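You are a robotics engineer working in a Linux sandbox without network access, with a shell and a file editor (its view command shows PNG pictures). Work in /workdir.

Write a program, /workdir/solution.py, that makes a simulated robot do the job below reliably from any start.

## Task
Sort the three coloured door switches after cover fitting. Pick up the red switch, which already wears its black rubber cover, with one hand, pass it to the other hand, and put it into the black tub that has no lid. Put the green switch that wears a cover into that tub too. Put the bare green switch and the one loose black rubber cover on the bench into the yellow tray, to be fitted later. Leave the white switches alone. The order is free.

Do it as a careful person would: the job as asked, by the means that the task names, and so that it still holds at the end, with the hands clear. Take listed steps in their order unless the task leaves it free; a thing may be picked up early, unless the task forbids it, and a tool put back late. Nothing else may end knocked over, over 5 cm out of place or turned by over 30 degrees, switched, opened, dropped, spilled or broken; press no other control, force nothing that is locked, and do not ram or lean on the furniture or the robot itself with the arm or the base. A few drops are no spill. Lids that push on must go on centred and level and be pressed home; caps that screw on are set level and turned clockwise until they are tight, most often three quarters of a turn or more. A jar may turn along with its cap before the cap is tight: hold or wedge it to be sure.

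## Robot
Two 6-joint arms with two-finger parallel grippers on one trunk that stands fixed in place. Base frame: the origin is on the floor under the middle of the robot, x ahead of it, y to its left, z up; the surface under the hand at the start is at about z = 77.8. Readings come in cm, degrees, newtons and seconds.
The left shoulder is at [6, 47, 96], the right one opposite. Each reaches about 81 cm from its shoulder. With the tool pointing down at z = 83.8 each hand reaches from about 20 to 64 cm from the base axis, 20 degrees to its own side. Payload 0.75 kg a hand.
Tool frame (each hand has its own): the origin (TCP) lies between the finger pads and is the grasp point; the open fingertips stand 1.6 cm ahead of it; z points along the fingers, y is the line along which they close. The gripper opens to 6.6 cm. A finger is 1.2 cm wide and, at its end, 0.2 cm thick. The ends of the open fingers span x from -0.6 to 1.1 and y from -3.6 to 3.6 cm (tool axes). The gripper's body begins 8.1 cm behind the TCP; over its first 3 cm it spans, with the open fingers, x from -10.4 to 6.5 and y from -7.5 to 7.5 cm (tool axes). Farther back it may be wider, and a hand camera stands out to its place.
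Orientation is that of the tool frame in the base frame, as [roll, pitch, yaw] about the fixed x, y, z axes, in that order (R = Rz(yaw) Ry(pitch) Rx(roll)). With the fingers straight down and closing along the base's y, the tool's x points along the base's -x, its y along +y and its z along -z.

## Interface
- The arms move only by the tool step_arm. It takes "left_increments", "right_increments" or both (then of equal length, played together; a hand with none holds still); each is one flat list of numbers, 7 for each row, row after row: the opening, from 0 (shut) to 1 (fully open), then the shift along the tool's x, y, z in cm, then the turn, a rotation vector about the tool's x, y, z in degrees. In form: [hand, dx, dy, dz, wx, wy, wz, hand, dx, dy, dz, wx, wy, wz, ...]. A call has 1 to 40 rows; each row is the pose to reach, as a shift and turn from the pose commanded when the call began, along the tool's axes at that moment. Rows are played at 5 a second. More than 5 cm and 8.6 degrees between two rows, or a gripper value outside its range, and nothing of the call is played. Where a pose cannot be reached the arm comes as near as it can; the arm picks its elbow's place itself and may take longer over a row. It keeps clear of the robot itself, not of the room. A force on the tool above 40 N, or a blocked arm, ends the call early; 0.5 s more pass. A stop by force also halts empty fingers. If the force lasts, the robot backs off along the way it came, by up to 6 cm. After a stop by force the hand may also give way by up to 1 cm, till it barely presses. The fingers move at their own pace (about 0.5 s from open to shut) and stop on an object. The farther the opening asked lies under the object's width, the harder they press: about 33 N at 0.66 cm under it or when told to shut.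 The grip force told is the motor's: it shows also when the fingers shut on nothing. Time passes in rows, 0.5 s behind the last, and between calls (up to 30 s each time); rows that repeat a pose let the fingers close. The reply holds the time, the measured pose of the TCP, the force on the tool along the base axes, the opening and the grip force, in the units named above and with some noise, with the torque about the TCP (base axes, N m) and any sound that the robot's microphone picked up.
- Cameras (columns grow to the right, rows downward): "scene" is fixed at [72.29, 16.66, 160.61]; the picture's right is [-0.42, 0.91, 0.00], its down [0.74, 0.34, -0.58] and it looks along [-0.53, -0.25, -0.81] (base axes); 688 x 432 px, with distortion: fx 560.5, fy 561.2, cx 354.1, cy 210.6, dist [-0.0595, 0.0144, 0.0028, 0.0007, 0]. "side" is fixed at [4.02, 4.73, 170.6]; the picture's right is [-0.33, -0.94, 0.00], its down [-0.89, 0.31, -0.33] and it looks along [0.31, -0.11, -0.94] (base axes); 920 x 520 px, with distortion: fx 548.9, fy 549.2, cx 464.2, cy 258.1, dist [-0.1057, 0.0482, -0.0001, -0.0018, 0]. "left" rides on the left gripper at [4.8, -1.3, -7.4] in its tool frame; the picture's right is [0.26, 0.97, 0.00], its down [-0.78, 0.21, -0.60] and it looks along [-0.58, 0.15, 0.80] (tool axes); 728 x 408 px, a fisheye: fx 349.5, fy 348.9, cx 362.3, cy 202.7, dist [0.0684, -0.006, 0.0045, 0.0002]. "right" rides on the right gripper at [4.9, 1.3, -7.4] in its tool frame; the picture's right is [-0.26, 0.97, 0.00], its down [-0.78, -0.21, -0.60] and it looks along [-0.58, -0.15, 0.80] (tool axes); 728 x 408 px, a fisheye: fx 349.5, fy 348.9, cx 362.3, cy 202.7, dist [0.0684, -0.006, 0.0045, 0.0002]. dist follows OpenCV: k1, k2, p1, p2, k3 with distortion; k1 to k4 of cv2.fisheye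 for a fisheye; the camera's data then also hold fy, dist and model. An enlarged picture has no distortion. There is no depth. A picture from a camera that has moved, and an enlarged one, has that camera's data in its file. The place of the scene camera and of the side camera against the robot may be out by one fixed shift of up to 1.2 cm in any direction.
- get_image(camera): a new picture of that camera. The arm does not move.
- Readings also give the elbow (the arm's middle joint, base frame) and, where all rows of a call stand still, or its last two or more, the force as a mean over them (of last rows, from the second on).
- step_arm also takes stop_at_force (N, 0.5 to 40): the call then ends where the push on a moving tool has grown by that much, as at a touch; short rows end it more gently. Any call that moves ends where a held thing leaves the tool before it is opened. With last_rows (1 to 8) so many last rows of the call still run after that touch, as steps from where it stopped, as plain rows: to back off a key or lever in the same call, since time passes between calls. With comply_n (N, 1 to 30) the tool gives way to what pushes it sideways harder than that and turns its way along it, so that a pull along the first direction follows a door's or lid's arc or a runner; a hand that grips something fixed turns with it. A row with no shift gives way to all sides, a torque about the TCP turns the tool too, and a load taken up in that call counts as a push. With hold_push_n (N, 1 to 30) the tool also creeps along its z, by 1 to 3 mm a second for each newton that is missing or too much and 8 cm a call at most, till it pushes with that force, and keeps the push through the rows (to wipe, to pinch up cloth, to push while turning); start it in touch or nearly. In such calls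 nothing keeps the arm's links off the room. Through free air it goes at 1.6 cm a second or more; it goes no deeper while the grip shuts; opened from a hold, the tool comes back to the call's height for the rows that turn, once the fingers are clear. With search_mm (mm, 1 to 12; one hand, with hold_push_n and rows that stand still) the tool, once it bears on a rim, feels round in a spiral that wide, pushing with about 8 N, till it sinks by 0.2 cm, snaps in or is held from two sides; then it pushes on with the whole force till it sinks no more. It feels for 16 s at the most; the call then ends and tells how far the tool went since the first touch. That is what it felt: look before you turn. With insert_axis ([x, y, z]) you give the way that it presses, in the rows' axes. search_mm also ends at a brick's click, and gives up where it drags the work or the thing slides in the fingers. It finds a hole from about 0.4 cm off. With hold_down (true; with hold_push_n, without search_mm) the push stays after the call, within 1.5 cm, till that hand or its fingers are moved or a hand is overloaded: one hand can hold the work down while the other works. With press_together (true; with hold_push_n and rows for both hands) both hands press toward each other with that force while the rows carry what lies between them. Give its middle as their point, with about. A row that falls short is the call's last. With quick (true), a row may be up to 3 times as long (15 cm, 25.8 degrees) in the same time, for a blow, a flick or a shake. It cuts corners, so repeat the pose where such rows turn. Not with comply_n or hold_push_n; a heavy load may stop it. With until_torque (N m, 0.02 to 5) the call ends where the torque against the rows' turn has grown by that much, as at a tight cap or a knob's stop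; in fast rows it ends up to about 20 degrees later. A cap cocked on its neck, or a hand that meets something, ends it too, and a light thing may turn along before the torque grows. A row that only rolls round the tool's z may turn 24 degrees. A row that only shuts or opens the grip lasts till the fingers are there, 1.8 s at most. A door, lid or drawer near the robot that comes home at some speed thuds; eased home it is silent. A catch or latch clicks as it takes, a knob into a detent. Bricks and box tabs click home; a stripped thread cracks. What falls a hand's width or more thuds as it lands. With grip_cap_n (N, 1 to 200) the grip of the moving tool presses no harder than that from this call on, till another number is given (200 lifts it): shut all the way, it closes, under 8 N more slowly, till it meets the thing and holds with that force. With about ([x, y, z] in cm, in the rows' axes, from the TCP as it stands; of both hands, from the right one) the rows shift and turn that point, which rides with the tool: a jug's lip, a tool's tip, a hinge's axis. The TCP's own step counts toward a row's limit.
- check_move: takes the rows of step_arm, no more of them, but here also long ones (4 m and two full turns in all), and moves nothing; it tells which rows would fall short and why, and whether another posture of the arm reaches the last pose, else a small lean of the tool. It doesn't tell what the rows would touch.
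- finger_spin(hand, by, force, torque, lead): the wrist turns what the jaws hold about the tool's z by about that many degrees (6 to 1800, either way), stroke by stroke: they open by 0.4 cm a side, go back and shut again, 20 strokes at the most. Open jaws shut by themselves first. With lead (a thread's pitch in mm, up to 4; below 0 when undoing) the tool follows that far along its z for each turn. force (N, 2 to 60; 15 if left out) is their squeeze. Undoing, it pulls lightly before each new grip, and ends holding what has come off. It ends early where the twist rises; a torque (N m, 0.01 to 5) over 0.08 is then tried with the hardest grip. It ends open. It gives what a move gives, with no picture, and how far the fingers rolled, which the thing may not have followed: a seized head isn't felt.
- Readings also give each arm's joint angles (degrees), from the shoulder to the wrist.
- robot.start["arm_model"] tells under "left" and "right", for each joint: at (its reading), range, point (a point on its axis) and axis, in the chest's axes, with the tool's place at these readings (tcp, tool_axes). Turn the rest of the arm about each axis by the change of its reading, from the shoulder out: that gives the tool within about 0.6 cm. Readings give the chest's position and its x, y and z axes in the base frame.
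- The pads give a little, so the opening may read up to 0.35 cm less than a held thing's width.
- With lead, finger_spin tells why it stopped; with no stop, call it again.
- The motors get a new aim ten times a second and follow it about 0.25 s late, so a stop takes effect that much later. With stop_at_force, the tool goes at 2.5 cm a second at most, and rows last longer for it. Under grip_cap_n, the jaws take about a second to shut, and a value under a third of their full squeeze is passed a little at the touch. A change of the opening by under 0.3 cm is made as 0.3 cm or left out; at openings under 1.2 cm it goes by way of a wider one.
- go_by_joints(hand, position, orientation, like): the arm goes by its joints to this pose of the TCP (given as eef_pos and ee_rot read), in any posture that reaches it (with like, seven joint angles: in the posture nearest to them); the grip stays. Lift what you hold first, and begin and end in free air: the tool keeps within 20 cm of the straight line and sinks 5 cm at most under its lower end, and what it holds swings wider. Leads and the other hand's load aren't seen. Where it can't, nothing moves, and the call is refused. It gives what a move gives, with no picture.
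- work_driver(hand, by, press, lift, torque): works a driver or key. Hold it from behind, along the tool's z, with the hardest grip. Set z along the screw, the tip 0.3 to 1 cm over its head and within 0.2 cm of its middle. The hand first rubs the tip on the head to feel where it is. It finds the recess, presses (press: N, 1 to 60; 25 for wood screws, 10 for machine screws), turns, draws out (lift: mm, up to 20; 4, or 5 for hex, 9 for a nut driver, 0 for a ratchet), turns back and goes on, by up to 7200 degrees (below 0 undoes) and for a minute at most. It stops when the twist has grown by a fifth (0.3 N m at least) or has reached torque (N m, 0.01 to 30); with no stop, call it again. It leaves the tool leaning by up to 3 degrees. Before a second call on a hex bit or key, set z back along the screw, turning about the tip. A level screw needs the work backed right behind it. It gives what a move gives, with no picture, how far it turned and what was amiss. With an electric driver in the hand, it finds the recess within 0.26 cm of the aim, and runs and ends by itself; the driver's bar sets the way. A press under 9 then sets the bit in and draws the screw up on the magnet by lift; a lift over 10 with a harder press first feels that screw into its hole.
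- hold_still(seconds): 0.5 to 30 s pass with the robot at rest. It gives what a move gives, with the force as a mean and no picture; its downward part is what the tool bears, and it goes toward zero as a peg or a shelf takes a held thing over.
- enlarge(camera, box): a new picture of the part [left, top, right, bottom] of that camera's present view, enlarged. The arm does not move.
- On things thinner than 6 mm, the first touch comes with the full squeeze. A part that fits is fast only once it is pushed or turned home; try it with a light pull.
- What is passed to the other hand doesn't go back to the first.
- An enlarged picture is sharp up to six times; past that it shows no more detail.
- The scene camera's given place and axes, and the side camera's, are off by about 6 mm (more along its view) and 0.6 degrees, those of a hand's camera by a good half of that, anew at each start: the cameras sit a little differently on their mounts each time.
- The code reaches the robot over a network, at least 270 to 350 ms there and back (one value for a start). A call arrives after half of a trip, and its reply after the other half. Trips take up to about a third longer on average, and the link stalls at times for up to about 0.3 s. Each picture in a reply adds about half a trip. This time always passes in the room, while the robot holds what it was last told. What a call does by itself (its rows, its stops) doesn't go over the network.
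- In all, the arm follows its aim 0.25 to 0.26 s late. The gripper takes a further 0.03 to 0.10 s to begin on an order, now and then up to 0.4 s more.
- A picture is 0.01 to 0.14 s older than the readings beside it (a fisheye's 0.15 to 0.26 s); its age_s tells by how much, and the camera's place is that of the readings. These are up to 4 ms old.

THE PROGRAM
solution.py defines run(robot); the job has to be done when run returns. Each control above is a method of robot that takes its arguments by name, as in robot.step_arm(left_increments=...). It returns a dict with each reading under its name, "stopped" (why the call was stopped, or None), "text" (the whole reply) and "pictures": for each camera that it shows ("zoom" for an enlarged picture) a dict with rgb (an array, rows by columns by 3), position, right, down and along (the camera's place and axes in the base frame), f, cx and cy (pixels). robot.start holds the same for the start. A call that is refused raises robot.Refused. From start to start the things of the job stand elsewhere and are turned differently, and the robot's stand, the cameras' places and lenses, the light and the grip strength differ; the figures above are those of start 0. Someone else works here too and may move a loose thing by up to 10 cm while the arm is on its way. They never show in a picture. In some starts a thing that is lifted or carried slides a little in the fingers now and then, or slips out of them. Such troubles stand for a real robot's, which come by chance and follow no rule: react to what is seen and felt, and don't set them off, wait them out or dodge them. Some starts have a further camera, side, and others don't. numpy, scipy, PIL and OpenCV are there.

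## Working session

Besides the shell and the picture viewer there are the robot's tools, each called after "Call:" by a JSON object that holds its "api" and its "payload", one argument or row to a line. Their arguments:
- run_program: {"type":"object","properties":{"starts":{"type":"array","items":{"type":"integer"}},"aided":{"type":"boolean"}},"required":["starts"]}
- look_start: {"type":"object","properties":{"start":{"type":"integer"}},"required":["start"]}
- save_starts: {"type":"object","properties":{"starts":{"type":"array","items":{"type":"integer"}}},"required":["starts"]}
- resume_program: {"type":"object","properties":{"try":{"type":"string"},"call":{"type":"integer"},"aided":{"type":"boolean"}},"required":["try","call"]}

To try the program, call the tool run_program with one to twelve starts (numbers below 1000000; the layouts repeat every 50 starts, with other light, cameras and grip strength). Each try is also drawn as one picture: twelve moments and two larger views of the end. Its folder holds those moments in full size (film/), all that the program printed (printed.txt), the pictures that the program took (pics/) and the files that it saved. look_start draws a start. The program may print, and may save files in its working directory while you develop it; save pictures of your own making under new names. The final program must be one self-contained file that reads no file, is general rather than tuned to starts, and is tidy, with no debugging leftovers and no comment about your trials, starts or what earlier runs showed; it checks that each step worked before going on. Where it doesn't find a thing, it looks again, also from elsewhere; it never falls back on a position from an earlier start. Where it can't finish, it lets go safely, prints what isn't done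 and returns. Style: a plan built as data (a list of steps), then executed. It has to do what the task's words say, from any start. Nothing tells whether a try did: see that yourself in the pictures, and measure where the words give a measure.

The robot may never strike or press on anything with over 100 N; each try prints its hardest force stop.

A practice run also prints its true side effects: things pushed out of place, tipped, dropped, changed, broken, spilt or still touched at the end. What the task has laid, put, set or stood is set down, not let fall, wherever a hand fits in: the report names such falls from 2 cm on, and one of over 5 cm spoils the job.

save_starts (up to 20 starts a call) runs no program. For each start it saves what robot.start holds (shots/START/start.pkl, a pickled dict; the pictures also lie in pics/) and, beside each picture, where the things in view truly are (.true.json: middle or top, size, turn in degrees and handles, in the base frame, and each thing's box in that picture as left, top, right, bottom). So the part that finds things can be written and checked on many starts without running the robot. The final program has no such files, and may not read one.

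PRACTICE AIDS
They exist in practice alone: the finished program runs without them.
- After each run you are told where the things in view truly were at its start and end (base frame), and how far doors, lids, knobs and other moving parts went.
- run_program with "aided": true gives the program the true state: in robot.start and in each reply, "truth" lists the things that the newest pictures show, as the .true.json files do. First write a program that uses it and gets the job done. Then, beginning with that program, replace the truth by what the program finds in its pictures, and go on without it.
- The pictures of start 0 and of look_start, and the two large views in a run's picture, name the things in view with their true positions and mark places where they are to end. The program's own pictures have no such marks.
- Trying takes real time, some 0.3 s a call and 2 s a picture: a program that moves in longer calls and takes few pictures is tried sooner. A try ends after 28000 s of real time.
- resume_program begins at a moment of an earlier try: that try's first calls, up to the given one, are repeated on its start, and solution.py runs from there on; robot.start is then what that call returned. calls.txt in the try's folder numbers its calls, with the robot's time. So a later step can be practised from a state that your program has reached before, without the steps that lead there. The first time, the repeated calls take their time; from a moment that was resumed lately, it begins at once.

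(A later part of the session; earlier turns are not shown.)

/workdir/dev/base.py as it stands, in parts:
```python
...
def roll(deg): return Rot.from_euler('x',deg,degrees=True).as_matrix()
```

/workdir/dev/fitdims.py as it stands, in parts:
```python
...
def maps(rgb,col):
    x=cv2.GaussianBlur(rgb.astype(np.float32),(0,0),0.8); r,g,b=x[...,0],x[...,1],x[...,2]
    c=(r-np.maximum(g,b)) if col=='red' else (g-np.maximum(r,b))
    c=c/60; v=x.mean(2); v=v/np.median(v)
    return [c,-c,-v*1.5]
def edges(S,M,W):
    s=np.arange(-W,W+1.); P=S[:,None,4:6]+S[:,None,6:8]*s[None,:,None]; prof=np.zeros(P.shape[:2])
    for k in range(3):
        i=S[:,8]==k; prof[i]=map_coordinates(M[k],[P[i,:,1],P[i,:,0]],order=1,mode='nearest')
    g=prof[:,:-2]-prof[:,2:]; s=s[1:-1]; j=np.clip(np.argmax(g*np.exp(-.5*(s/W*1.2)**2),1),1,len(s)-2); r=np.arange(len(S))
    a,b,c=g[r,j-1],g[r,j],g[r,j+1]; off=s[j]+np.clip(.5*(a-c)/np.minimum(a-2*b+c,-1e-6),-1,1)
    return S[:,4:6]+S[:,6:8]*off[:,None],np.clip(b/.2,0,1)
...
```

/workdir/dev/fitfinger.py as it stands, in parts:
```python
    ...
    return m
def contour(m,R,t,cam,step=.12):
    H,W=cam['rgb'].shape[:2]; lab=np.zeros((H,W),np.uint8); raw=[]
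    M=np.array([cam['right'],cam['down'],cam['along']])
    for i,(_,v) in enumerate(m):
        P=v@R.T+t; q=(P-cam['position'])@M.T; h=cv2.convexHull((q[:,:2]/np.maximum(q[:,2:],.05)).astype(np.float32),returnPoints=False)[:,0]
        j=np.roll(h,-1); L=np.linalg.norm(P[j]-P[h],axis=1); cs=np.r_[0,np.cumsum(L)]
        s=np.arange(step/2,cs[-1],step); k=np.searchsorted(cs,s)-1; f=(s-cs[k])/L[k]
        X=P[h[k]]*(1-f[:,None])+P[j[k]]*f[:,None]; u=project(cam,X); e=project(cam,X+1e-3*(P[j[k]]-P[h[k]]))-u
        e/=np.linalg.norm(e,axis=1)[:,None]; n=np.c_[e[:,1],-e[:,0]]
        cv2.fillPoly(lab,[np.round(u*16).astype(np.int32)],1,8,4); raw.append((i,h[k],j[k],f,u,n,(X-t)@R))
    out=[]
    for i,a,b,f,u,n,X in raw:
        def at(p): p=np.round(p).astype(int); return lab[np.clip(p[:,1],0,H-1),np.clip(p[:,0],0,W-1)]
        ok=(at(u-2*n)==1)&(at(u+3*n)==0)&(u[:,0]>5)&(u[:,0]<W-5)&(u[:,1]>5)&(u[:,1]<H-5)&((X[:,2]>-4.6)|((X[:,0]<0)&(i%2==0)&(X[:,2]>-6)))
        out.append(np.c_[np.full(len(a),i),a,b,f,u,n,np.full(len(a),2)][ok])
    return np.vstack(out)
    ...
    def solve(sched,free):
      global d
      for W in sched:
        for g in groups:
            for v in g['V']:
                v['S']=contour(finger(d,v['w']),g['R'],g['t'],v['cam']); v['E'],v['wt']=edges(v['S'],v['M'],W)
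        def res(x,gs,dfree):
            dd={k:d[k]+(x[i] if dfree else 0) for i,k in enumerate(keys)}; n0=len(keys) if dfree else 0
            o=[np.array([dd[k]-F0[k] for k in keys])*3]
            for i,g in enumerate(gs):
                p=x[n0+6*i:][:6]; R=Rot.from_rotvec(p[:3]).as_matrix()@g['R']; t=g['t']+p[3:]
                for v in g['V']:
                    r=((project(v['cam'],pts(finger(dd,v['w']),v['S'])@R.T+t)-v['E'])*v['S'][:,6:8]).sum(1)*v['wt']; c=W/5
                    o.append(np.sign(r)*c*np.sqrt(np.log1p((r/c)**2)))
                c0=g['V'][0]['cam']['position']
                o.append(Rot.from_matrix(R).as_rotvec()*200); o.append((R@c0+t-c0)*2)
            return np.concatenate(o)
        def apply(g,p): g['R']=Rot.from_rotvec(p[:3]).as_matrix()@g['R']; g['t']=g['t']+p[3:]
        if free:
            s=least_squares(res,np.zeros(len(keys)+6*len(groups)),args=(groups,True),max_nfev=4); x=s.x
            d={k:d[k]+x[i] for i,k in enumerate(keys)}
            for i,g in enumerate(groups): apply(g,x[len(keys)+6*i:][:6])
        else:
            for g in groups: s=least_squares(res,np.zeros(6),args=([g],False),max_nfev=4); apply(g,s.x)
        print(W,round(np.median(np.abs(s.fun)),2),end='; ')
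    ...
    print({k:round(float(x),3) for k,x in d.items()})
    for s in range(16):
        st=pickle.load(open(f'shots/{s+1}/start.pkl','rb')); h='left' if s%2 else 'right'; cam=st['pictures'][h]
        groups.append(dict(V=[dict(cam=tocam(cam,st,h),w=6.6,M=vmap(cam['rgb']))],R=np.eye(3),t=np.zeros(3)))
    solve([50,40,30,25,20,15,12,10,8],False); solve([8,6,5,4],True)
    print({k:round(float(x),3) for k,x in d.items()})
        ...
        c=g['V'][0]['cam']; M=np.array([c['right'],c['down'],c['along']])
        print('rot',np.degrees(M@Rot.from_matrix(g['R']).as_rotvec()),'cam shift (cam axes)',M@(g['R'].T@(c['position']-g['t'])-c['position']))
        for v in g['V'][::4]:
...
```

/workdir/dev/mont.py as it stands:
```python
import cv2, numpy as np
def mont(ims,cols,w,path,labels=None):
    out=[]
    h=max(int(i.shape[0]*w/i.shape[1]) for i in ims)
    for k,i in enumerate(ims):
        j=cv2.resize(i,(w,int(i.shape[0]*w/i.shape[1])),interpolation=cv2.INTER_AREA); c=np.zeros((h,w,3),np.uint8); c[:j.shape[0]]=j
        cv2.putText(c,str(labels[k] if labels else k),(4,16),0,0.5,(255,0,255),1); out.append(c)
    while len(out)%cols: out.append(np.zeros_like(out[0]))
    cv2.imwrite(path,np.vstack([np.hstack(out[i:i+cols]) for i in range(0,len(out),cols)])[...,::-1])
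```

View /workdir/view/a.png

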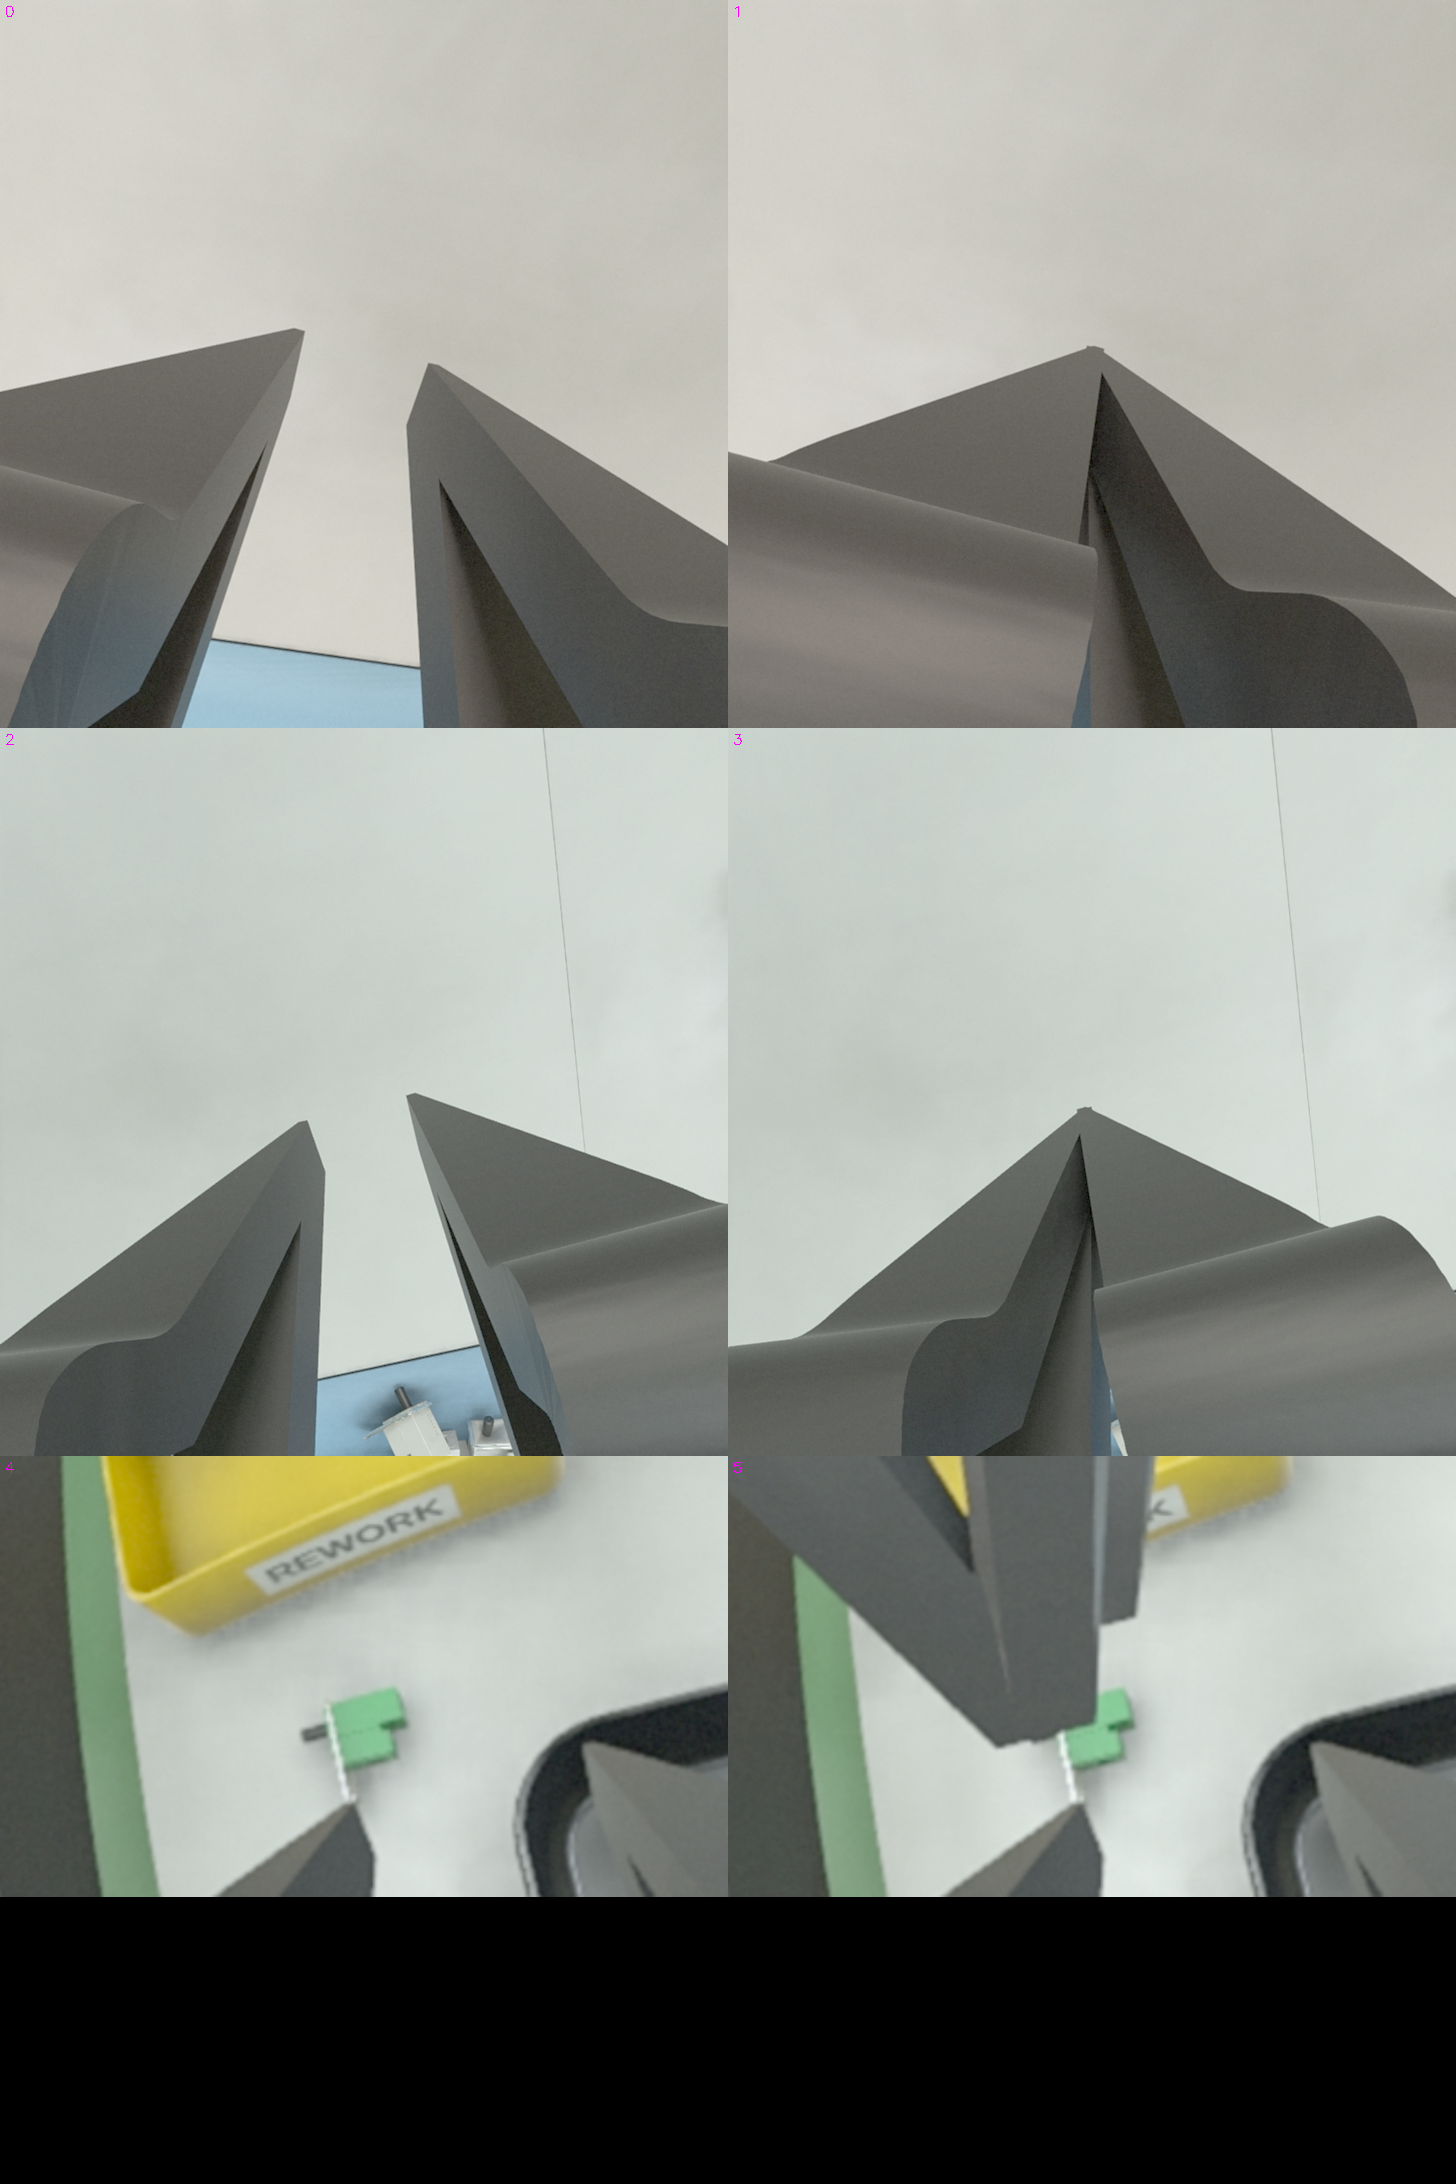

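```bash
cd /workdir; python3 - <<'E'
import re
s=open('dev/fitfinger.py').read()
a=s.index('F0=dict'); b=s.index('def contour')
s=s[:a]+'''F0=dict(tx0=-.3,tx1=.7,tz=1.5,tz0=1.5,ty=.12,py=0.,py0=0.,fx=-2.4,fy=.7,nx=2.2,npy=.5,ny=1.9,nxo=2.2)
def finger(d,w):
    m=[]
    for s in (-1,1):
        v=np.array([[d['tx0'],d['py0'],d['tz0']],[d['tx1'],d['py'],d['tz']],[d['tx0'],d['ty'],d['tz0']],[d['tx1'],d['ty'],d['tz']],
            [d['fx'],d['fy'],-7],[d['nx'],d['npy'],-3.3],[d['nxo'],d['ny'],-3.3],[0,2.8,-7]])
        m.append(('dark',(v+[0,w/2,0])*[1,s,1]))
    return m
'''+s[b:]
s=s.replace("((X[:,2]>-4.6)|((X[:,0]<0)&(i%2==0)&(X[:,2]>-6)))","((X[:,2]>-2.2)|((X[:,0]<0)&(X[:,2]>-5.5)&(np.maximum(a,b)==4)&(np.minimum(a,b)==0)))")
s=s.replace("for s in range(16):\n        st=pickle.load(open(f'shots/{s+1}/start.pkl','rb'));","for s in range(78):\n        st=pickle.load(open(f'shots/{s//2+1}/start.pkl','rb'));")
s=s.replace("solve([8,6,5,4],True)","""
    from scipy.sparse import lil_matrix
    for rep in range(3):
        rs=np.array([Rot.from_matrix(g['R']).as_rotvec() for g in groups]); 
        solve([6,4],True) if rep==2 else None
        solve([6,4],False)
""")
s=s.replace("print('rot',np.degrees","ALL.append(np.r_[np.degrees(M@Rot.from_matrix(g['R']).as_rotvec()),M@(g['R'].T@(c['position']-g['t'])-c['position']),g['t']])\n        if len(ALL)<3: print('rot',np.degrees").replace("    ims=[]\n    for g in groups","    ims=[];ALL=[]\n    for g in groups")
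s+="    ALL=np.array(ALL); print(ALL.mean(0),np.median(ALL,0),ALL.std(0),np.abs(ALL).max(0))\n"
s=s.replace("o.append((R@c0+t-c0)*2)","o.append((R@c0+t-c0)*1.5)").replace("for k in keys])*3]","for k in keys])*1.]")
open('dev/fitfinger.py','w').write(s)
E
time python3 dev/fitfinger.py
```

```text
50 0.77; 40 0.45; 30 0.42; 25 0.41; 20 0.41; 15 0.41; 12 0.41; 10 0.41; 8 0.4; 6 0.39; 5 0.38; {'tx0': -0.126, 'tx1': 0.851, 'tz': 1.503, 'tz0': 1.451, 'ty': 0.17, 'py': 0.011, 'py0': -0.003, 'fx': -3.166, 'fy': 0.854, 'nx': 2.179, 'npy': 1.029, 'ny': 2.334, 'nxo': 1.79}
50 1.91; 40 1.41; 30 1.21; 25 1.18; 20 1.0; 15 0.78; 12 0.52; 10 0.28; 8 0.17; 6 0.15; 4 0.1; 6 0.16; 4 0.1; 6 0.13; 4 0.11; 6 0.11; 4 0.07; {'tx0': -0.071, 'tx1': 0.898, 'tz': 1.53, 'tz0': 1.485, 'ty': 0.185, 'py': 0.016, 'py0': -0.002, 'fx': -3.159, 'fy': 0.849, 'nx': 1.925, 'npy': 2.056, 'ny': 2.305, 'nxo': 1.847}
rot [-0.37  0.19  0.06] cam shift (cam axes) [0.05 0.03 0.65]
rot [-0.17  0.05 -0.14] cam shift (cam axes) [-0.19 -0.23 -1.01]
[ 0.02 -0.05 -0.02  0.01 -0.01 -0.01 -0.01 -0.02  0.  ] [ 0.02 -0.04 -0.02  0.01  0.   -0.02  0.01 -0.    0.01] [0.19 0.2  0.21 0.19 0.23 0.43 0.31 0.19 0.38] [0.47 0.54 0.69 0.47 0.51 1.12 0.91 0.48 0.91]
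real	0m57.537s
user	1m1.353s
sys	0m1.909s
```

```bash
cd /workdir; mkdir -p src; cat > src/a_geometry.py <<'E'
"""Sort the three coloured door switches and the loose rubber cover.

The job is a list of steps (build_plan) that Job.execute works through. Things are found by their
colour and then measured by fitting their outline in the hand cameras, so every grasp is aimed
relative to the fingers and not by the arm's readings alone. Units are cm and degrees; a pose is a
4 x 4 matrix, in the base frame unless its name says otherwise.
"""
import copy
import itertools
from collections import Counter, namedtuple

import cv2
import numpy as np
from numpy.linalg import inv, norm
from scipy.ndimage import map_coordinates
from scipy.spatial import ConvexHull
from scipy.spatial.transform import Rotation

BENCH_Z = 77.8
WORK_AREA = ((22.0, 64.0), (-46.0, 50.0))  # x and y limits within which things are sought
X, Y, Z = np.eye(3)
FINGERS_DOWN = np.diag([-1.0, 1.0, -1.0])


class Failed(Exception):
    """A step did not work; the message says what was seen or felt."""


# ---------------------------------------------------------------- geometry

def pose(axes=np.eye(3), origin=(0, 0, 0)):
    result = np.eye(4)
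    result[:3, :3], result[:3, 3] = axes, origin
    return result


def unit(vector):
    return np.asarray(vector, float) / norm(vector)


def turn(rotation_vector):
    return Rotation.from_rotvec(rotation_vector, degrees=True).as_matrix()


def turn_between(start, end):
    """Rotation vector that takes the orientation of one pose to that of another."""
    return Rotation.from_matrix(end[:3, :3] @ start[:3, :3].T).as_rotvec(degrees=True)


def align(start, end):
    """Smallest rotation that takes one direction to another."""
    return Rotation.align_vectors([unit(end)], [unit(start)])[0].as_matrix()


def angle(first, second):
    return np.degrees(np.arccos(np.clip(unit(first) @ unit(second), -1, 1)))


def place(where, points):
    return np.asarray(points, float) @ where[:3, :3].T + where[:3, 3]


def shifted(where, shift):
    return pose(where[:3, :3], where[:3, 3] + shift)


def backed_off(tool, distance):
    return shifted(tool, -distance * tool[:3, 2])


def ramp(values, zero, one):
    return np.clip((values - zero) / (one - zero), 0, 1)


def in_work_area(point):
    return all(low <= value <= high for value, (low, high) in zip(point, WORK_AREA))


# ---------------------------------------------------------------- shapes

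def box(xs, ys, zs):
    return np.array(list(itertools.product(xs, ys, zs)), float)


def arc(centre, radius, start, end, count):
    angles = np.radians(np.linspace(start, end, count))
    return np.array(centre) + radius * np.column_stack([np.cos(angles), np.sin(angles)])


def rounded_rectangle(length, width, radius):
    x, y = length / 2 - radius, width / 2 - radius
    corners = [(x, y), (-x, y), (-x, -y), (x, -y)]
    return np.vstack([arc(c, radius, 90 * i, 90 * i + 90, 5) for i, c in enumerate(corners)])


def stack(axis, *layers):
    """Corners of a convex solid, from (flat outline, height along the axis) layers."""
    return np.vstack([np.insert(flat, axis, height, axis=1) for flat, height in layers])


def along_loop(corners, spacing):
    """Evenly spaced points round a closed polygon."""
    loop = np.vstack([corners, corners[:1]])
    run = np.r_[0, np.cumsum(norm(np.diff(loop, axis=0), axis=1))]
    marks = np.arange(min(spacing, run[-1]) / 2, run[-1], spacing)
    return np.column_stack([np.interp(marks, run, column) for column in loop.T])


def along_edges(corners, spacing):
    """Points on the edges of a convex solid."""
    return np.vstack([corners] + [along_loop(corners[face], spacing)
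                                  for face in ConvexHull(corners).simplices])


Grip = namedtuple("Grip", "name point axis width")


class Shape:
    """Convex pieces of named materials, the ways the thing can lie, and where it can be gripped.

    Switches and covers have x along the tab toward the plunger and y out along the plunger.
    """

    def __init__(self, pieces, colour, downs=(), grips=()):
        self.pieces, self.colour, self.downs, self.grips = pieces, colour, downs, grips
        self.corners = np.vstack([corners for _, corners in pieces])
        self.centre = (self.corners.min(0) + self.corners.max(0)) / 2
        self.size = norm(np.ptp(self.corners, axis=0))
        surface = np.vstack([along_edges(corners, 0.3) for _, corners in pieces])
        self.surface = surface[np.unique(np.round(surface / 0.25), axis=0, return_index=True)[1]]

    def lying(self, down, yaw, spot, floor):
        """Pose of the thing at rest on a floor, its middle over the spot."""
        axes = turn(Z * yaw) @ align(down, -Z)
        x, y, _ = np.asarray(spot) - axes @ self.centre
        return pose(axes, (x, y, floor - (self.corners @ axes[2]).min()))


def plunger_ring(radius, height):
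    return arc((1.4, 0), radius, 0, 337.5, 16), height


def switch_body(colour, top):
    return [(colour, box((0.83, 2.09), (-2.38, top), (-0.68, 0.68))),
            (colour, box((0.52, 0.83), (-1.49, top), (-0.67, 0.67))),
            (colour, box((-0.3, 0.52), (-1.77, top), (-0.59, 0.59)))]


def cover_pieces():
    flat = np.vstack([arc((-1.39, 0), 1.11, 90, 270, 11), arc((2.08, -0.69), 0.42, -90, 0, 4),
                      arc((2.08, 0.69), 0.42, 0, 90, 4)])
    waist = plunger_ring(0.54, 1.53)
    return [("black", stack(1, (flat, 0), (flat, 0.69))),
            ("black", stack(1, plunger_ring(0.69, 0.69), plunger_ring(1.1, 0.98), waist)),
            ("black", stack(1, waist, plunger_ring(0.48, 1.97)))]


BODY_GRIPS = (Grip("body", (0.9, -1.15, 0), X, 2.4), Grip("body", (1.3, -1.2, 0), Z, 1.35))
TAB_GRIPS = (Grip("tab", (-1.55, 0.35, 0), Y, 0.7), Grip("tab", (-1.3, 0.35, 0), Z, 2.2))
SWITCH_DOWNS = (Z, -Z, (-0.53, -0.85, 0), (-0.35, 0.94, 0), (1, -0.12, 0))


def covered_switch(colour):
    return Shape(switch_body(colour, 0) + cover_pieces(), colour, SWITCH_DOWNS,
                 BODY_GRIPS + TAB_GRIPS)


def bare_switch(colour):
    plate = np.vstack([arc((-1.4, 0), 0.85, 90, 270, 9), [(2.25, -0.85), (2.25, 0.85)]])
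    pieces = switch_body(colour, 0.13) + [
        ("metal", stack(1, (plate, 0.13), (plate, 0.3))),
        (colour, box((0.03, 2.12), (0.3, 0.41), (-0.71, 0.71))),
        ("black", stack(1, plunger_ring(0.27, 0.41), plunger_ring(0.27, 1.57)))]
    return Shape(pieces, colour, SWITCH_DOWNS, BODY_GRIPS)


def loose_cover():
    grips = (Grip("middle", (0, 0.35, 0), Z, 2.2), Grip("tab", (-1.0, 0.35, 0), Y, 0.7),
             Grip("ends", (0, 0.35, 0), X, 5.0))
    return Shape(cover_pieces(), "black", (-Y, (-0.35, 0.94, 0), Z, -Z), grips)


class Container(Shape):
    """An open box with rounded corners; its origin is the middle of its underside."""

    def __init__(self, colour, length, width, height, radius, taper, floor):
        self.half, self.height, self.floor = np.array([length, width]) / 2, height, floor
        self.rim = rounded_rectangle(length, width, radius)
        self.base = rounded_rectangle(length - 2 * taper, width - 2 * taper, radius)
        super().__init__([(colour, stack(2, (self.base, 0), (self.rim, height)))], colour)
        self.surface = stack(2, *[(along_loop(self.base + (self.rim - self.base) * share, 0.6),
                                   share * height) for share in np.linspace(0, 1, 7)])

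    def depth_inside(self, where, points):
        """How far points lie inside the rim, seen from above; negative outside."""
        return (self.half - np.abs(place(inv(where), points)[..., :2])).min(-1)


PARTS = {"red switch": covered_switch("red"), "covered green switch": covered_switch("green"),
         "bare green switch": bare_switch("green"), "loose cover": loose_cover()}
CONTAINERS = {"tub": Container("black", 18.9, 14.5, 6.4, 3.0, 0.6, 0.4),
              "tray": Container("yellow", 17.0, 12.0, 4.5, 1.5, 0.3, 0.3)}
SHAPES = {**PARTS, **CONTAINERS}

FULL_OPENING = 6.6
FINGERTIP = np.array([0.42, 0.0, 1.55])  # middle of the fingers' ends, in the tool frame
BLADE = np.array([(-0.07, 0, 1.49), (0.9, 0.02, 1.53), (-0.07, 0.19, 1.49), (0.9, 0.19, 1.53),
                  (-3.16, 0.85, -7), (1.9, 0.5, -3.3), (1.85, 2.31, -3.3), (0, 2.8, -7)])
SHOULDER = stack(1, *[(arc((2.1, -4.7), 1.5, 0, 330, 12), y) for y in (0.5, 2.7)])
PALM = box((-10.4, 6.5), (-7.5, 7.5), (-20, -8.1))


def both_fingers(corners, opening):
    return [(corners + Y * opening / 2) * (1, side, 1) for side in (-1, 1)]


def finger_pieces(opening):
    return both_fingers(BLADE, opening) + both_fingers(SHOULDER, opening)


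class Gripper:
    """The space that a hand takes up at one opening, in its tool frame."""

    def __init__(self, opening):
        self.pieces = finger_pieces(opening) + [PALM]
        self.corners = np.vstack(self.pieces)
        self.faces = [np.unique(ConvexHull(p).equations.round(4), axis=0) for p in self.pieces]

    def gap(self, tool, points):
        """Distance from the hand to the nearest of the points (never more than the true one)."""
        local = place(inv(tool), points)
        return min((local @ f[:, :3].T + f[:, 3]).max(1).min(initial=99) for f in self.faces)

    def surface(self):
        return np.vstack([along_edges(piece, 0.8) for piece in self.pieces])
E
cat > src/b_vision.py <<'E'


# ---------------------------------------------------------------- pictures

def camera_pose(picture):
    axes = np.column_stack([picture["right"], picture["down"], picture["along"]])
    return pose(Rotation.from_matrix(axes).as_matrix(), picture["position"])


def white_balance(picture):
    """Channel gains that make the bright, nearly grey surfaces of a picture grey."""
    pixels = picture["rgb"].reshape(-1, 3).astype(float)
    top = pixels.max(1)
    grey = pixels[(np.ptp(pixels, axis=1) < 0.22 * top) & (top > np.median(top)) & (top < 250)]
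    white = np.median(grey, axis=0) if len(grey) > 500 else np.ones(3)
    return white.mean() / white


class View:
    """A picture with its camera; `hidden` marks the pixels that the robot itself covers."""

    def __init__(self, picture, gains, mount_error=np.eye(4)):
        self.pose = camera_pose(picture) @ mount_error
        self.focal = np.array([picture["f"], picture.get("fy", picture["f"])], float)
        self.middle = np.array([picture["cx"], picture["cy"]], float)
        self.fisheye = picture.get("model") == "fisheye"
        self.dist = np.array(picture.get("dist", np.zeros(5)), float)
        self.rgb = cv2.GaussianBlur((picture["rgb"] * gains).astype(np.float32), (0, 0), 0.8)
        self.level = max(np.percentile(self.rgb.max(2), 85), 60)
        self.hidden = np.zeros(self.rgb.shape[:2], np.uint8)
        self.maps = {}

    def shrunk(self, factor):
        small = copy.copy(self)
        small.rgb = cv2.resize(self.rgb, None, fx=factor, fy=factor, interpolation=cv2.INTER_AREA)
        small.hidden = cv2.resize(self.hidden, small.rgb.shape[1::-1],
                                  interpolation=cv2.INTER_NEAREST)
        small.focal, small.middle = self.focal * factor, (self.middle + 0.5) * factor - 0.5
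        small.maps = {}
        return small

    def local(self, points):
        return (np.asarray(points, float) - self.pose[:3, 3]) @ self.pose[:3, :3]

    def project(self, points):
        x, y, z = np.moveaxis(self.local(points), -1, 0)
        k = self.dist
        if self.fisheye:
            radius = np.hypot(x, y) + 1e-9
            off = np.arctan2(radius, z)
            gain = off * np.polyval([k[3], k[2], k[1], k[0], 1], np.minimum(off, 1.5) ** 2) / radius
            x, y = x * gain, y * gain
        else:
            x, y = x / np.maximum(z, 0.3), y / np.maximum(z, 0.3)
            square = np.minimum(x * x + y * y, 1.5)
            gain = np.polyval([k[4], k[1], k[0], 1], square)
            x, y = (x * gain + 2 * k[2] * x * y + k[3] * (square + 2 * x * x),
                    y * gain + 2 * k[3] * x * y + k[2] * (square + 2 * y * y))
        return np.stack([x, y], -1) * self.focal + self.middle

    def ray(self, pixel):
        undistort = cv2.fisheye.undistortPoints if self.fisheye else cv2.undistortPoints
        flat = undistort(((pixel - self.middle) / self.focal).reshape(1, 1, 2), np.eye(3), self.dist)
        return self.pose[:3, :3] @ unit(np.r_[flat.ravel(), 1])

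    def at_height(self, pixel, height):
        ray, eye = self.ray(pixel), self.pose[:3, 3]
        return eye + ray * (height - eye[2]) / min(ray[2], -1e-3)

    def scale(self, point):
        """Pixels per cm at a point."""
        local = self.local(point)
        return self.focal[0] / (norm(local) if self.fisheye else max(local[2], 1))

    def sample(self, image, pixels, outside=0):
        return map_coordinates(image, [pixels[..., 1], pixels[..., 0]], cval=outside,
                               order=0 if image.dtype == np.uint8 else 1)

    def hide(self, solids):
        for points in solids:
            points = points[self.local(points)[:, 2] > 0.3]
            if len(points) > 2:
                hull = cv2.convexHull(np.round(self.project(points)).astype(np.int32))
                cv2.fillConvexPoly(self.hidden, hull, 1)
        self.hidden = cv2.dilate(self.hidden, np.ones((7, 7), np.uint8))

    def contrast(self, material):
        """A picture that steps up where the material begins."""
        if material not in self.maps:
            r, g, b = np.moveaxis(self.rgb / self.level, -1, 0)
            self.maps[material] = {
                "red": lambda: r - np.maximum(g, b), "green": lambda: g - np.maximum(r, b),
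                "yellow": lambda: np.minimum(r, g) - b,
                "black": lambda: -np.maximum(np.maximum(r, g), b)}[material]()
        return self.maps[material]

    def likeness(self, material):
        """How much each pixel looks like the material, from 0 to 1."""
        key = material, "likeness"
        if key not in self.maps:
            bright = -self.contrast("black")
            purity = self.contrast(material) / (bright + 0.08)
            if material == "black":
                tint = np.ptp(self.rgb, axis=2) / self.level
                self.maps[key] = ramp(bright, 0.65, 0.4) * ramp(tint, 0.2, 0.1)
            elif material == "red":
                self.maps[key] = ramp(purity, 0.15, 0.3) * (1 - self.likeness("yellow"))
            else:
                self.maps[key] = ramp(purity, 0.1, 0.25)
        return self.maps[key]

    def votes(self, material):
        """+1 where the material is seen, -1 where something else is, 0 where nothing can be."""
        likeness = self.likeness(material)
        seen = (self.hidden == 0) | ((likeness > 0.5) & (material != "black"))
        return ((2 * likeness - 1) * seen).astype(np.float32)


# ---------------------------------------------------------------- fitting outlines

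LABELS = {"black": 1, "metal": 2, "red": 3, "green": 3, "yellow": 3}
BLACK, METAL, COLOURED = 1, 2, 3
Border = namedtuple("Border", "points pixels normals cues")
Fit = namedtuple("Fit", "pose score seen")


def draw(pieces, where, view):
    """Paint the pieces' labels as the view would show them; also give each piece's outline."""
    labels = np.zeros_like(view.hidden)
    eye = place(inv(where), view.pose[:3, 3])[1]
    spacing = 4 / view.scale(where[:3, 3])
    loops = []
    for material, corners in sorted(pieces, key=lambda p: -np.abs(p[1][:, 1] - eye).min()):
        local = view.local(place(where, corners))
        flat = (local[:, :2] / np.maximum(local[:, 2:], 0.3)).astype(np.float32)
        hull = corners[cv2.convexHull(flat, returnPoints=False)[:, 0]]
        loop = along_loop(hull, spacing)
        polygon = view.project(place(where, loop if view.fisheye and len(loop) > 40 else hull))
        cv2.fillPoly(labels, [np.round(polygon * 16).astype(np.int32)], LABELS[material], shift=4)
        loops.append((LABELS[material], loop))
    return labels, loops


def border(shape, where, view):
    """Points where an edge should show. Cues: 0 colour ends, 1 colour begins, 2 black ends."""
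    labels, loops = draw(shape.pieces, where, view)
    found = []
    for label, points in loops:
        pixels = view.project(place(where, points))
        step = np.roll(pixels, -1, 0) - np.roll(pixels, 1, 0)
        normals = step[:, ::-1] * (1, -1) / (norm(step, axis=1, keepdims=True) + 1e-9)
        inner = view.sample(labels, pixels - 2 * normals)
        outer = view.sample(labels, pixels + 2.5 * normals, outside=label)
        cues = np.where(label == COLOURED, 0, np.where(outer == COLOURED, 1, 2))
        keep = (inner == label) & (outer != label) & ((cues < 2) | (inner + outer == BLACK))
        found.append([a[keep] for a in (points, pixels, normals, cues)])
    return Border(*map(np.concatenate, zip(*found))), labels


def find_edges(edge, colour, view, reach):
    """Offset along the normal to the best edge within reach (pixels), and that edge's strength."""
    offsets = np.arange(-np.ceil(reach) - 2, np.ceil(reach) + 3)
    lines = edge.pixels[:, None] + edge.normals[:, None] * offsets[:, None]
    profile = view.sample(view.contrast(colour), lines, np.nan)
    profile[edge.cues == 1] *= -1
    profile[edge.cues == 2] = view.sample(view.contrast("black"), lines[edge.cues == 2], np.nan)
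    profile[view.sample(view.hidden, lines) > 0] = np.nan
    drop, offsets = np.nan_to_num(profile[:, :-2] - profile[:, 2:]), offsets[1:-1]
    best = 1 + np.argmax((drop * np.exp(-0.7 * (offsets / reach) ** 2))[:, 1:-1], axis=1)
    before, peak, after = (drop[np.arange(len(best)), best + i] for i in (-1, 0, 1))
    fine = np.clip(0.5 * (before - after) / np.minimum(before - 2 * peak + after, -1e-6), -1, 1)
    in_sight = view.sample(view.hidden, edge.pixels, outside=1) == 0
    return offsets[best] + fine, ramp(peak, 0.02, 0.12) * in_sight


def nudged(where, pivot, step):
    """The pose turned by step[:3] about one of its own points and shifted by step[3:]."""
    point = place(where, pivot)
    return pose(turn(step[:3]), point + step[3:]) @ shifted(where, -point)


def edge_equations(edge, colour, where, pivot, view, reach):
    """Weighted linear equations for the nudge that lays a border on the picture's edges."""
    offsets, strength = find_edges(edge, colour, view, reach)
    moved = [view.project(place(nudged(where, pivot, step), edge.points)) for step in np.eye(6) / 100]
    slopes = np.stack([((m - edge.pixels) * edge.normals).sum(1) * 100 for m in moved], axis=1)
    weights = strength / np.sqrt(1 + (3 * offsets / reach) ** 2) / max(reach / 3, 1)
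    return slopes * weights[:, None], offsets * weights


def solve_nudge(equations, where, expected, pivot, doubt):
    """Least squares over the edges and over the expected pose, whose spread is `doubt`."""
    pull = np.r_[turn_between(where, expected), place(expected, pivot) - place(where, pivot)]
    rows = np.vstack([slopes for slopes, _ in equations] + [np.diag(3 / np.array(doubt))])
    wants = np.concatenate([offsets for _, offsets in equations] + [3 * pull / doubt])
    return nudged(where, pivot, np.linalg.lstsq(rows, wants, rcond=None)[0])


def refine(shape, expected, view, doubt, reach=0.35):
    where, scale = expected, view.scale(place(expected, shape.centre))
    for share in (1, 1, 0.8, 0.6, 0.5, 0.4, 0.3, 0.25, 0.2, 0.2):
        edge, _ = border(shape, where, view)
        if len(edge.points) < 12:
            break
        equations = edge_equations(edge, shape.colour, where, shape.centre, view,
                                   max(reach * share * scale, 2.5))
        where = solve_nudge([equations], where, expected, shape.centre, doubt)
    return rate(shape, where, view)


def rate(shape, where, view):
    """Score from 0 to 1 for how well the picture bears a pose out, and the share that is seen."""
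    edge, labels = border(shape, where, view)
    scale = view.scale(place(where, shape.centre))
    slack = max(0.01 * shape.size * scale, 1.5)
    beyond = edge.pixels + edge.normals * 2 * slack
    black = view.likeness("black")
    on_black = np.minimum(*(view.sample(black, p) for p in (beyond, 2 * edge.pixels - beyond))) > 0.8
    offsets, strength = find_edges(edge, shape.colour, view, 2.5 * slack)
    sharp = (np.abs(offsets) < slack) & (strength > 0.3)
    in_sight = np.maximum(*(view.sample(view.hidden, p, 1) for p in (edge.pixels, beyond))) == 0
    telling = in_sight & (sharp | ~(on_black & (edge.cues == 2)))
    if telling.sum() < 12:
        return Fit(where, 0.0, 0.0)
    score, visible = sharp[telling].mean(), view.hidden == 0
    if shape.colour != "black":
        near = cv2.dilate(labels, np.ones((int(scale * 1.5) + 1,) * 2, np.uint8)) > 0
        drawn, shown = labels[near & visible] == COLOURED, view.likeness(shape.colour)[near & visible]
        score *= np.minimum(drawn, shown).sum() / max(np.maximum(drawn, shown).sum(), 1)
    if not isinstance(shape, Container):
        wrong = (1 - black)[(labels == BLACK) & visible].sum() + black[(labels == METAL) & visible].sum()
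        score *= 1 - wrong / max(((labels > 0) & visible).sum(), 1)
    length = sum(len(loop) for _, loop in draw(shape.pieces, where, view)[1])
    return Fit(where, score, telling.sum() / (length if len(shape.pieces) == 1 else len(telling)))


def slide_to_match(shape, where, view, reach):
    """Shift a pose across the line of sight to where its painted areas agree best."""
    centre = place(where, shape.centre)
    scale, pixel = view.scale(centre), view.project(centre)
    labels, _ = draw(shape.pieces, where, view)
    size, play = 2 * int(0.7 * shape.size * scale) + 1, int(reach * scale)
    x, y = np.round(pixel).astype(int)

    def window(image, side):
        shift = np.float32([[1, 0, side // 2 - x], [0, 1, side // 2 - y]])
        return cv2.warpAffine(image, shift, (side, side), flags=cv2.INTER_NEAREST)

    labels = window(labels, size)
    halo = cv2.dilate(labels, np.ones((7, 7), np.uint8)) > 0
    stencils = {"black": (labels == BLACK) - 0.7 * (halo & (labels == 0))}
    if shape.colour != "black":
        stencils[shape.colour] = 2.0 * (labels == COLOURED) - (halo & (labels != COLOURED))
    agreement = 0
    for material, stencil in stencils.items():
        likeness = window(view.votes(material), size + 2 * play)
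        inside, outside = np.maximum(stencil, 0), np.minimum(stencil, 0)
        agreement += cv2.matchTemplate(likeness, inside.astype(np.float32), cv2.TM_CCORR)
        agreement += cv2.matchTemplate(np.maximum(likeness, 0), outside.astype(np.float32), cv2.TM_CCORR)
    _, best, _, corner = cv2.minMaxLoc(agreement)
    eye = view.pose[:3, 3]
    moved = eye + view.ray(pixel + corner - play) * norm(centre - eye)
    return best, shifted(where, moved - centre)


def coarse(view, point):
    return view.shrunk(min(1.0, 13 / view.scale(point)))


def measure_lying(shape, spot, floor, view):
    """Best fit of a part that lies near a spot, whichever way it is turned."""
    small = coarse(view, spot)
    guesses = [slide_to_match(shape, shape.lying(down, yaw, spot, floor), small, 2.0)
               for down in shape.downs for yaw in range(0, 360, 15)]
    tried = []
    for _, guess in sorted(guesses, key=lambda g: -g[0]):
        if len(tried) < 5 and all(norm(turn_between(guess, other)) > 35 for other in tried):
            tried.append(guess)
    fits = [refine(shape, guess, view, (4, 4, 10, 2, 2, 1)) for guess in tried]
    best = max(fits, key=lambda fit: fit.score)
    return max(best, refine(shape, best.pose, view, (4, 4, 10, 2, 2, 1)), key=lambda fit: fit.score)


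def measure_again(shape, expected, view, reach=1.5):
    """Fit a part whose pose is roughly known."""
    _, guess = slide_to_match(shape, expected, coarse(view, expected[:3, 3]), reach)
    fits = [refine(shape, start, view, (4, 4, 4, 0.7, 0.7, 0.7)) for start in (expected, guess)]
    return max(fits, key=lambda fit: fit.score)


def spots_of(colour, view):
    """Places on the bench where a patch of a part's size shows, with the black area beside it."""
    black = view.likeness("black") * (view.hidden == 0)
    mask = (black > 0.5) if colour == "black" else (view.likeness(colour) > 0.5)
    count, patches, stats, middles = cv2.connectedComponentsWithStats(mask.astype(np.uint8))
    coloured = np.maximum(view.likeness("red"), view.likeness("green"))
    found = []
    for i in range(1, count):
        spot = view.at_height(middles[i], BENCH_Z + 1)
        scale = view.scale(spot)
        area, extent = stats[i, 4] / scale ** 2, stats[i, 2:4].max() / scale
        least, most, longest = (3.5, 17, 7.5) if colour == "black" else (1.2, 11, 5.5)
        if not (in_work_area(spot) and least < area < most and extent < longest):
            continue
        distance = cv2.distanceTransform((patches != i).astype(np.uint8), cv2.DIST_L2, 3) / scale
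        around = (distance > 0) & (distance < 1.5)
        if colour != "black" or coloured[around].sum() / scale ** 2 < 0.5:
            found.append((spot, black[around].sum() / scale ** 2))
    return found


def measure_container(shape, view, doubt):
    """Search the whole work area for a container, then fit its outline."""
    (x0, x1), (y0, y1) = WORK_AREA
    cell, margin = 0.5, 14
    xs, ys = np.arange(x0 - margin, x1 + margin, cell), np.arange(y0 - margin, y1 + margin, cell)
    grid = np.stack(np.meshgrid(xs, ys, [BENCH_Z], indexing="ij"), -1)[:, :, 0]
    votes = view.votes(shape.colour)
    low, high = (view.sample(votes, view.project(grid + Z * z)) for z in (0, shape.height))
    offsets = np.mgrid[-margin:margin + cell:cell, -margin:margin + cell:cell].transpose(1, 2, 0)
    allowed = (grid[..., 0] > x0 + 6) & (grid[..., 0] < x1) & (grid[..., 1] > y0) & (grid[..., 1] < y1)
    guesses = []
    for yaw in range(0, 180, 10):
        depth = (shape.half - np.abs(offsets @ turn(Z * yaw)[:2, :2])).min(-1)
        lip, base, ring = ((depth > a) & (depth < b) for a, b in ((0.2, 2), (0.8, 3), (-2.5, -0.5)))
        agreement = (cv2.filter2D(high, -1, lip / lip.sum() - ring / ring.sum())
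                     + cv2.filter2D(low, -1, base / base.sum())) * allowed
        best = np.unravel_index(agreement.argmax(), agreement.shape)
        guesses.append((agreement[best], pose(turn(Z * yaw), grid[best])))
    guesses.sort(key=lambda g: -g[0])
    fits = [refine(shape, guess, view, doubt, reach=2.0) for _, guess in guesses[:3]]
    return max(fits, key=lambda fit: fit.score * np.sqrt(fit.seen))


def calibrate_on_fingers(sights):
    """Where the fingers really are for a hand camera, from (view in the tool frame, opening) pairs.

    Gives that pose and the share of the fingers' edges which bear it out.
    """
    where, eye = np.eye(4), sights[0][0].pose[:3, 3]
    for reach in (50, 40, 30, 25, 20, 15, 12, 10, 8, 6, 4, 4):
        equations, sharp = [], []
        for view, opening in sights:
            blades = Shape([("black", blade) for blade in both_fingers(BLADE, opening)], "black")
            edge, _ = border(blades, where, view)
            x, _, z = edge.points.T
            modelled = (z > -2.2) | ((z > -5.5) & (x < 0.3 * z))
            edge = Border(*(a[modelled] for a in edge))
            equations.append(edge_equations(edge, "black", where, eye, view, reach))
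            offsets, strength = find_edges(edge, "black", view, reach)
            sharp.append((np.abs(offsets) < 1.5) & (strength > 0.3))
        where = solve_nudge(equations, where, np.eye(4), eye, (0.5, 0.5, 0.5, 1, 1, 1))
    return where, np.concatenate(sharp).mean()
E
cat > dev/lib.py <<'E'
import sys, glob, pickle, json, time
sys.path.insert(0,'/workdir/dev')
from mont import mont
exec(''.join(open(f).read() for f in sorted(glob.glob('/workdir/src/*.py'))))
np.set_printoptions(precision=2,suppress=True,linewidth=200)
def toolpose(r,h): return pose(Rotation.from_euler('xyz',r[h+'_ee_rot'],degrees=True).as_matrix(),r[h+'_eef_pos'])
def overlay(view,items,hid=True):
    im=np.clip(view.rgb,0,255).astype(np.uint8).copy()
    if hid:
        cs,_=cv2.findContours(view.hidden,cv2.RETR_LIST,cv2.CHAIN_APPROX_NONE); cv2.drawContours(im,cs,-1,(0,120,255),1)
    for shape,T in items:
        e,_=border(shape,T,view)
        for u in e.pixels: cv2.circle(im,(int(round(u[0])),int(round(u[1]))),1,(255,0,255),-1)
    return im
def truth(s):
    th={}
    for f in glob.glob(f'/workdir/shots/{s}/pics/*.true.json'):
        for t in json.load(open(f))['things']: th[(t['name'],tuple(t['centre']))]=t
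    return list(th.values())
E
cat > dev/t1.py <<'E'
from lib import *
ims=[]; res=[]
t0=time.time()
for s in range(40):
    st=pickle.load(open(f'shots/{s}/start.pkl','rb'))
    for h in ('left','right'):
        p=st['pictures'][h]; T=toolpose(st,h)
        v=View(p,white_balance(p)); v.pose=inv(T)@v.pose
        W,q=calibrate_on_fingers([(v,6.6)])
        res.append(np.r_[turn_between(np.eye(4),W),W[:3,3],q])
        if q<0.6: print(s,h,res[-1])
        if s<6:
            v.pose=inv(W)@v.pose; v.hide([along_edges(x,0.5) for x in finger_pieces(6.6)]); ims.append(overlay(v,[]))
res=np.array(res); print(res.mean(0),res.std(0),res.min(0),res.max(0),time.time()-t0)
mont(ims,3,600,'view/a.png')
E
python3 dev/t1.py
```

```text
7 left [ 0.03  0.01  0.08  0.15 -0.35  0.3   0.58]
27 left [ 0.03 -0.13  0.07 -0.11 -0.23 -0.32  0.59]
[ 0.03 -0.02  0.   -0.01 -0.02  0.02  0.79] [0.13 0.11 0.16 0.31 0.19 0.38 0.09] [-0.29 -0.26 -0.43 -0.91 -0.45 -0.79  0.58] [0.37 0.22 0.32 0.64 0.48 0.92 0.98] 9.37610149383545
```

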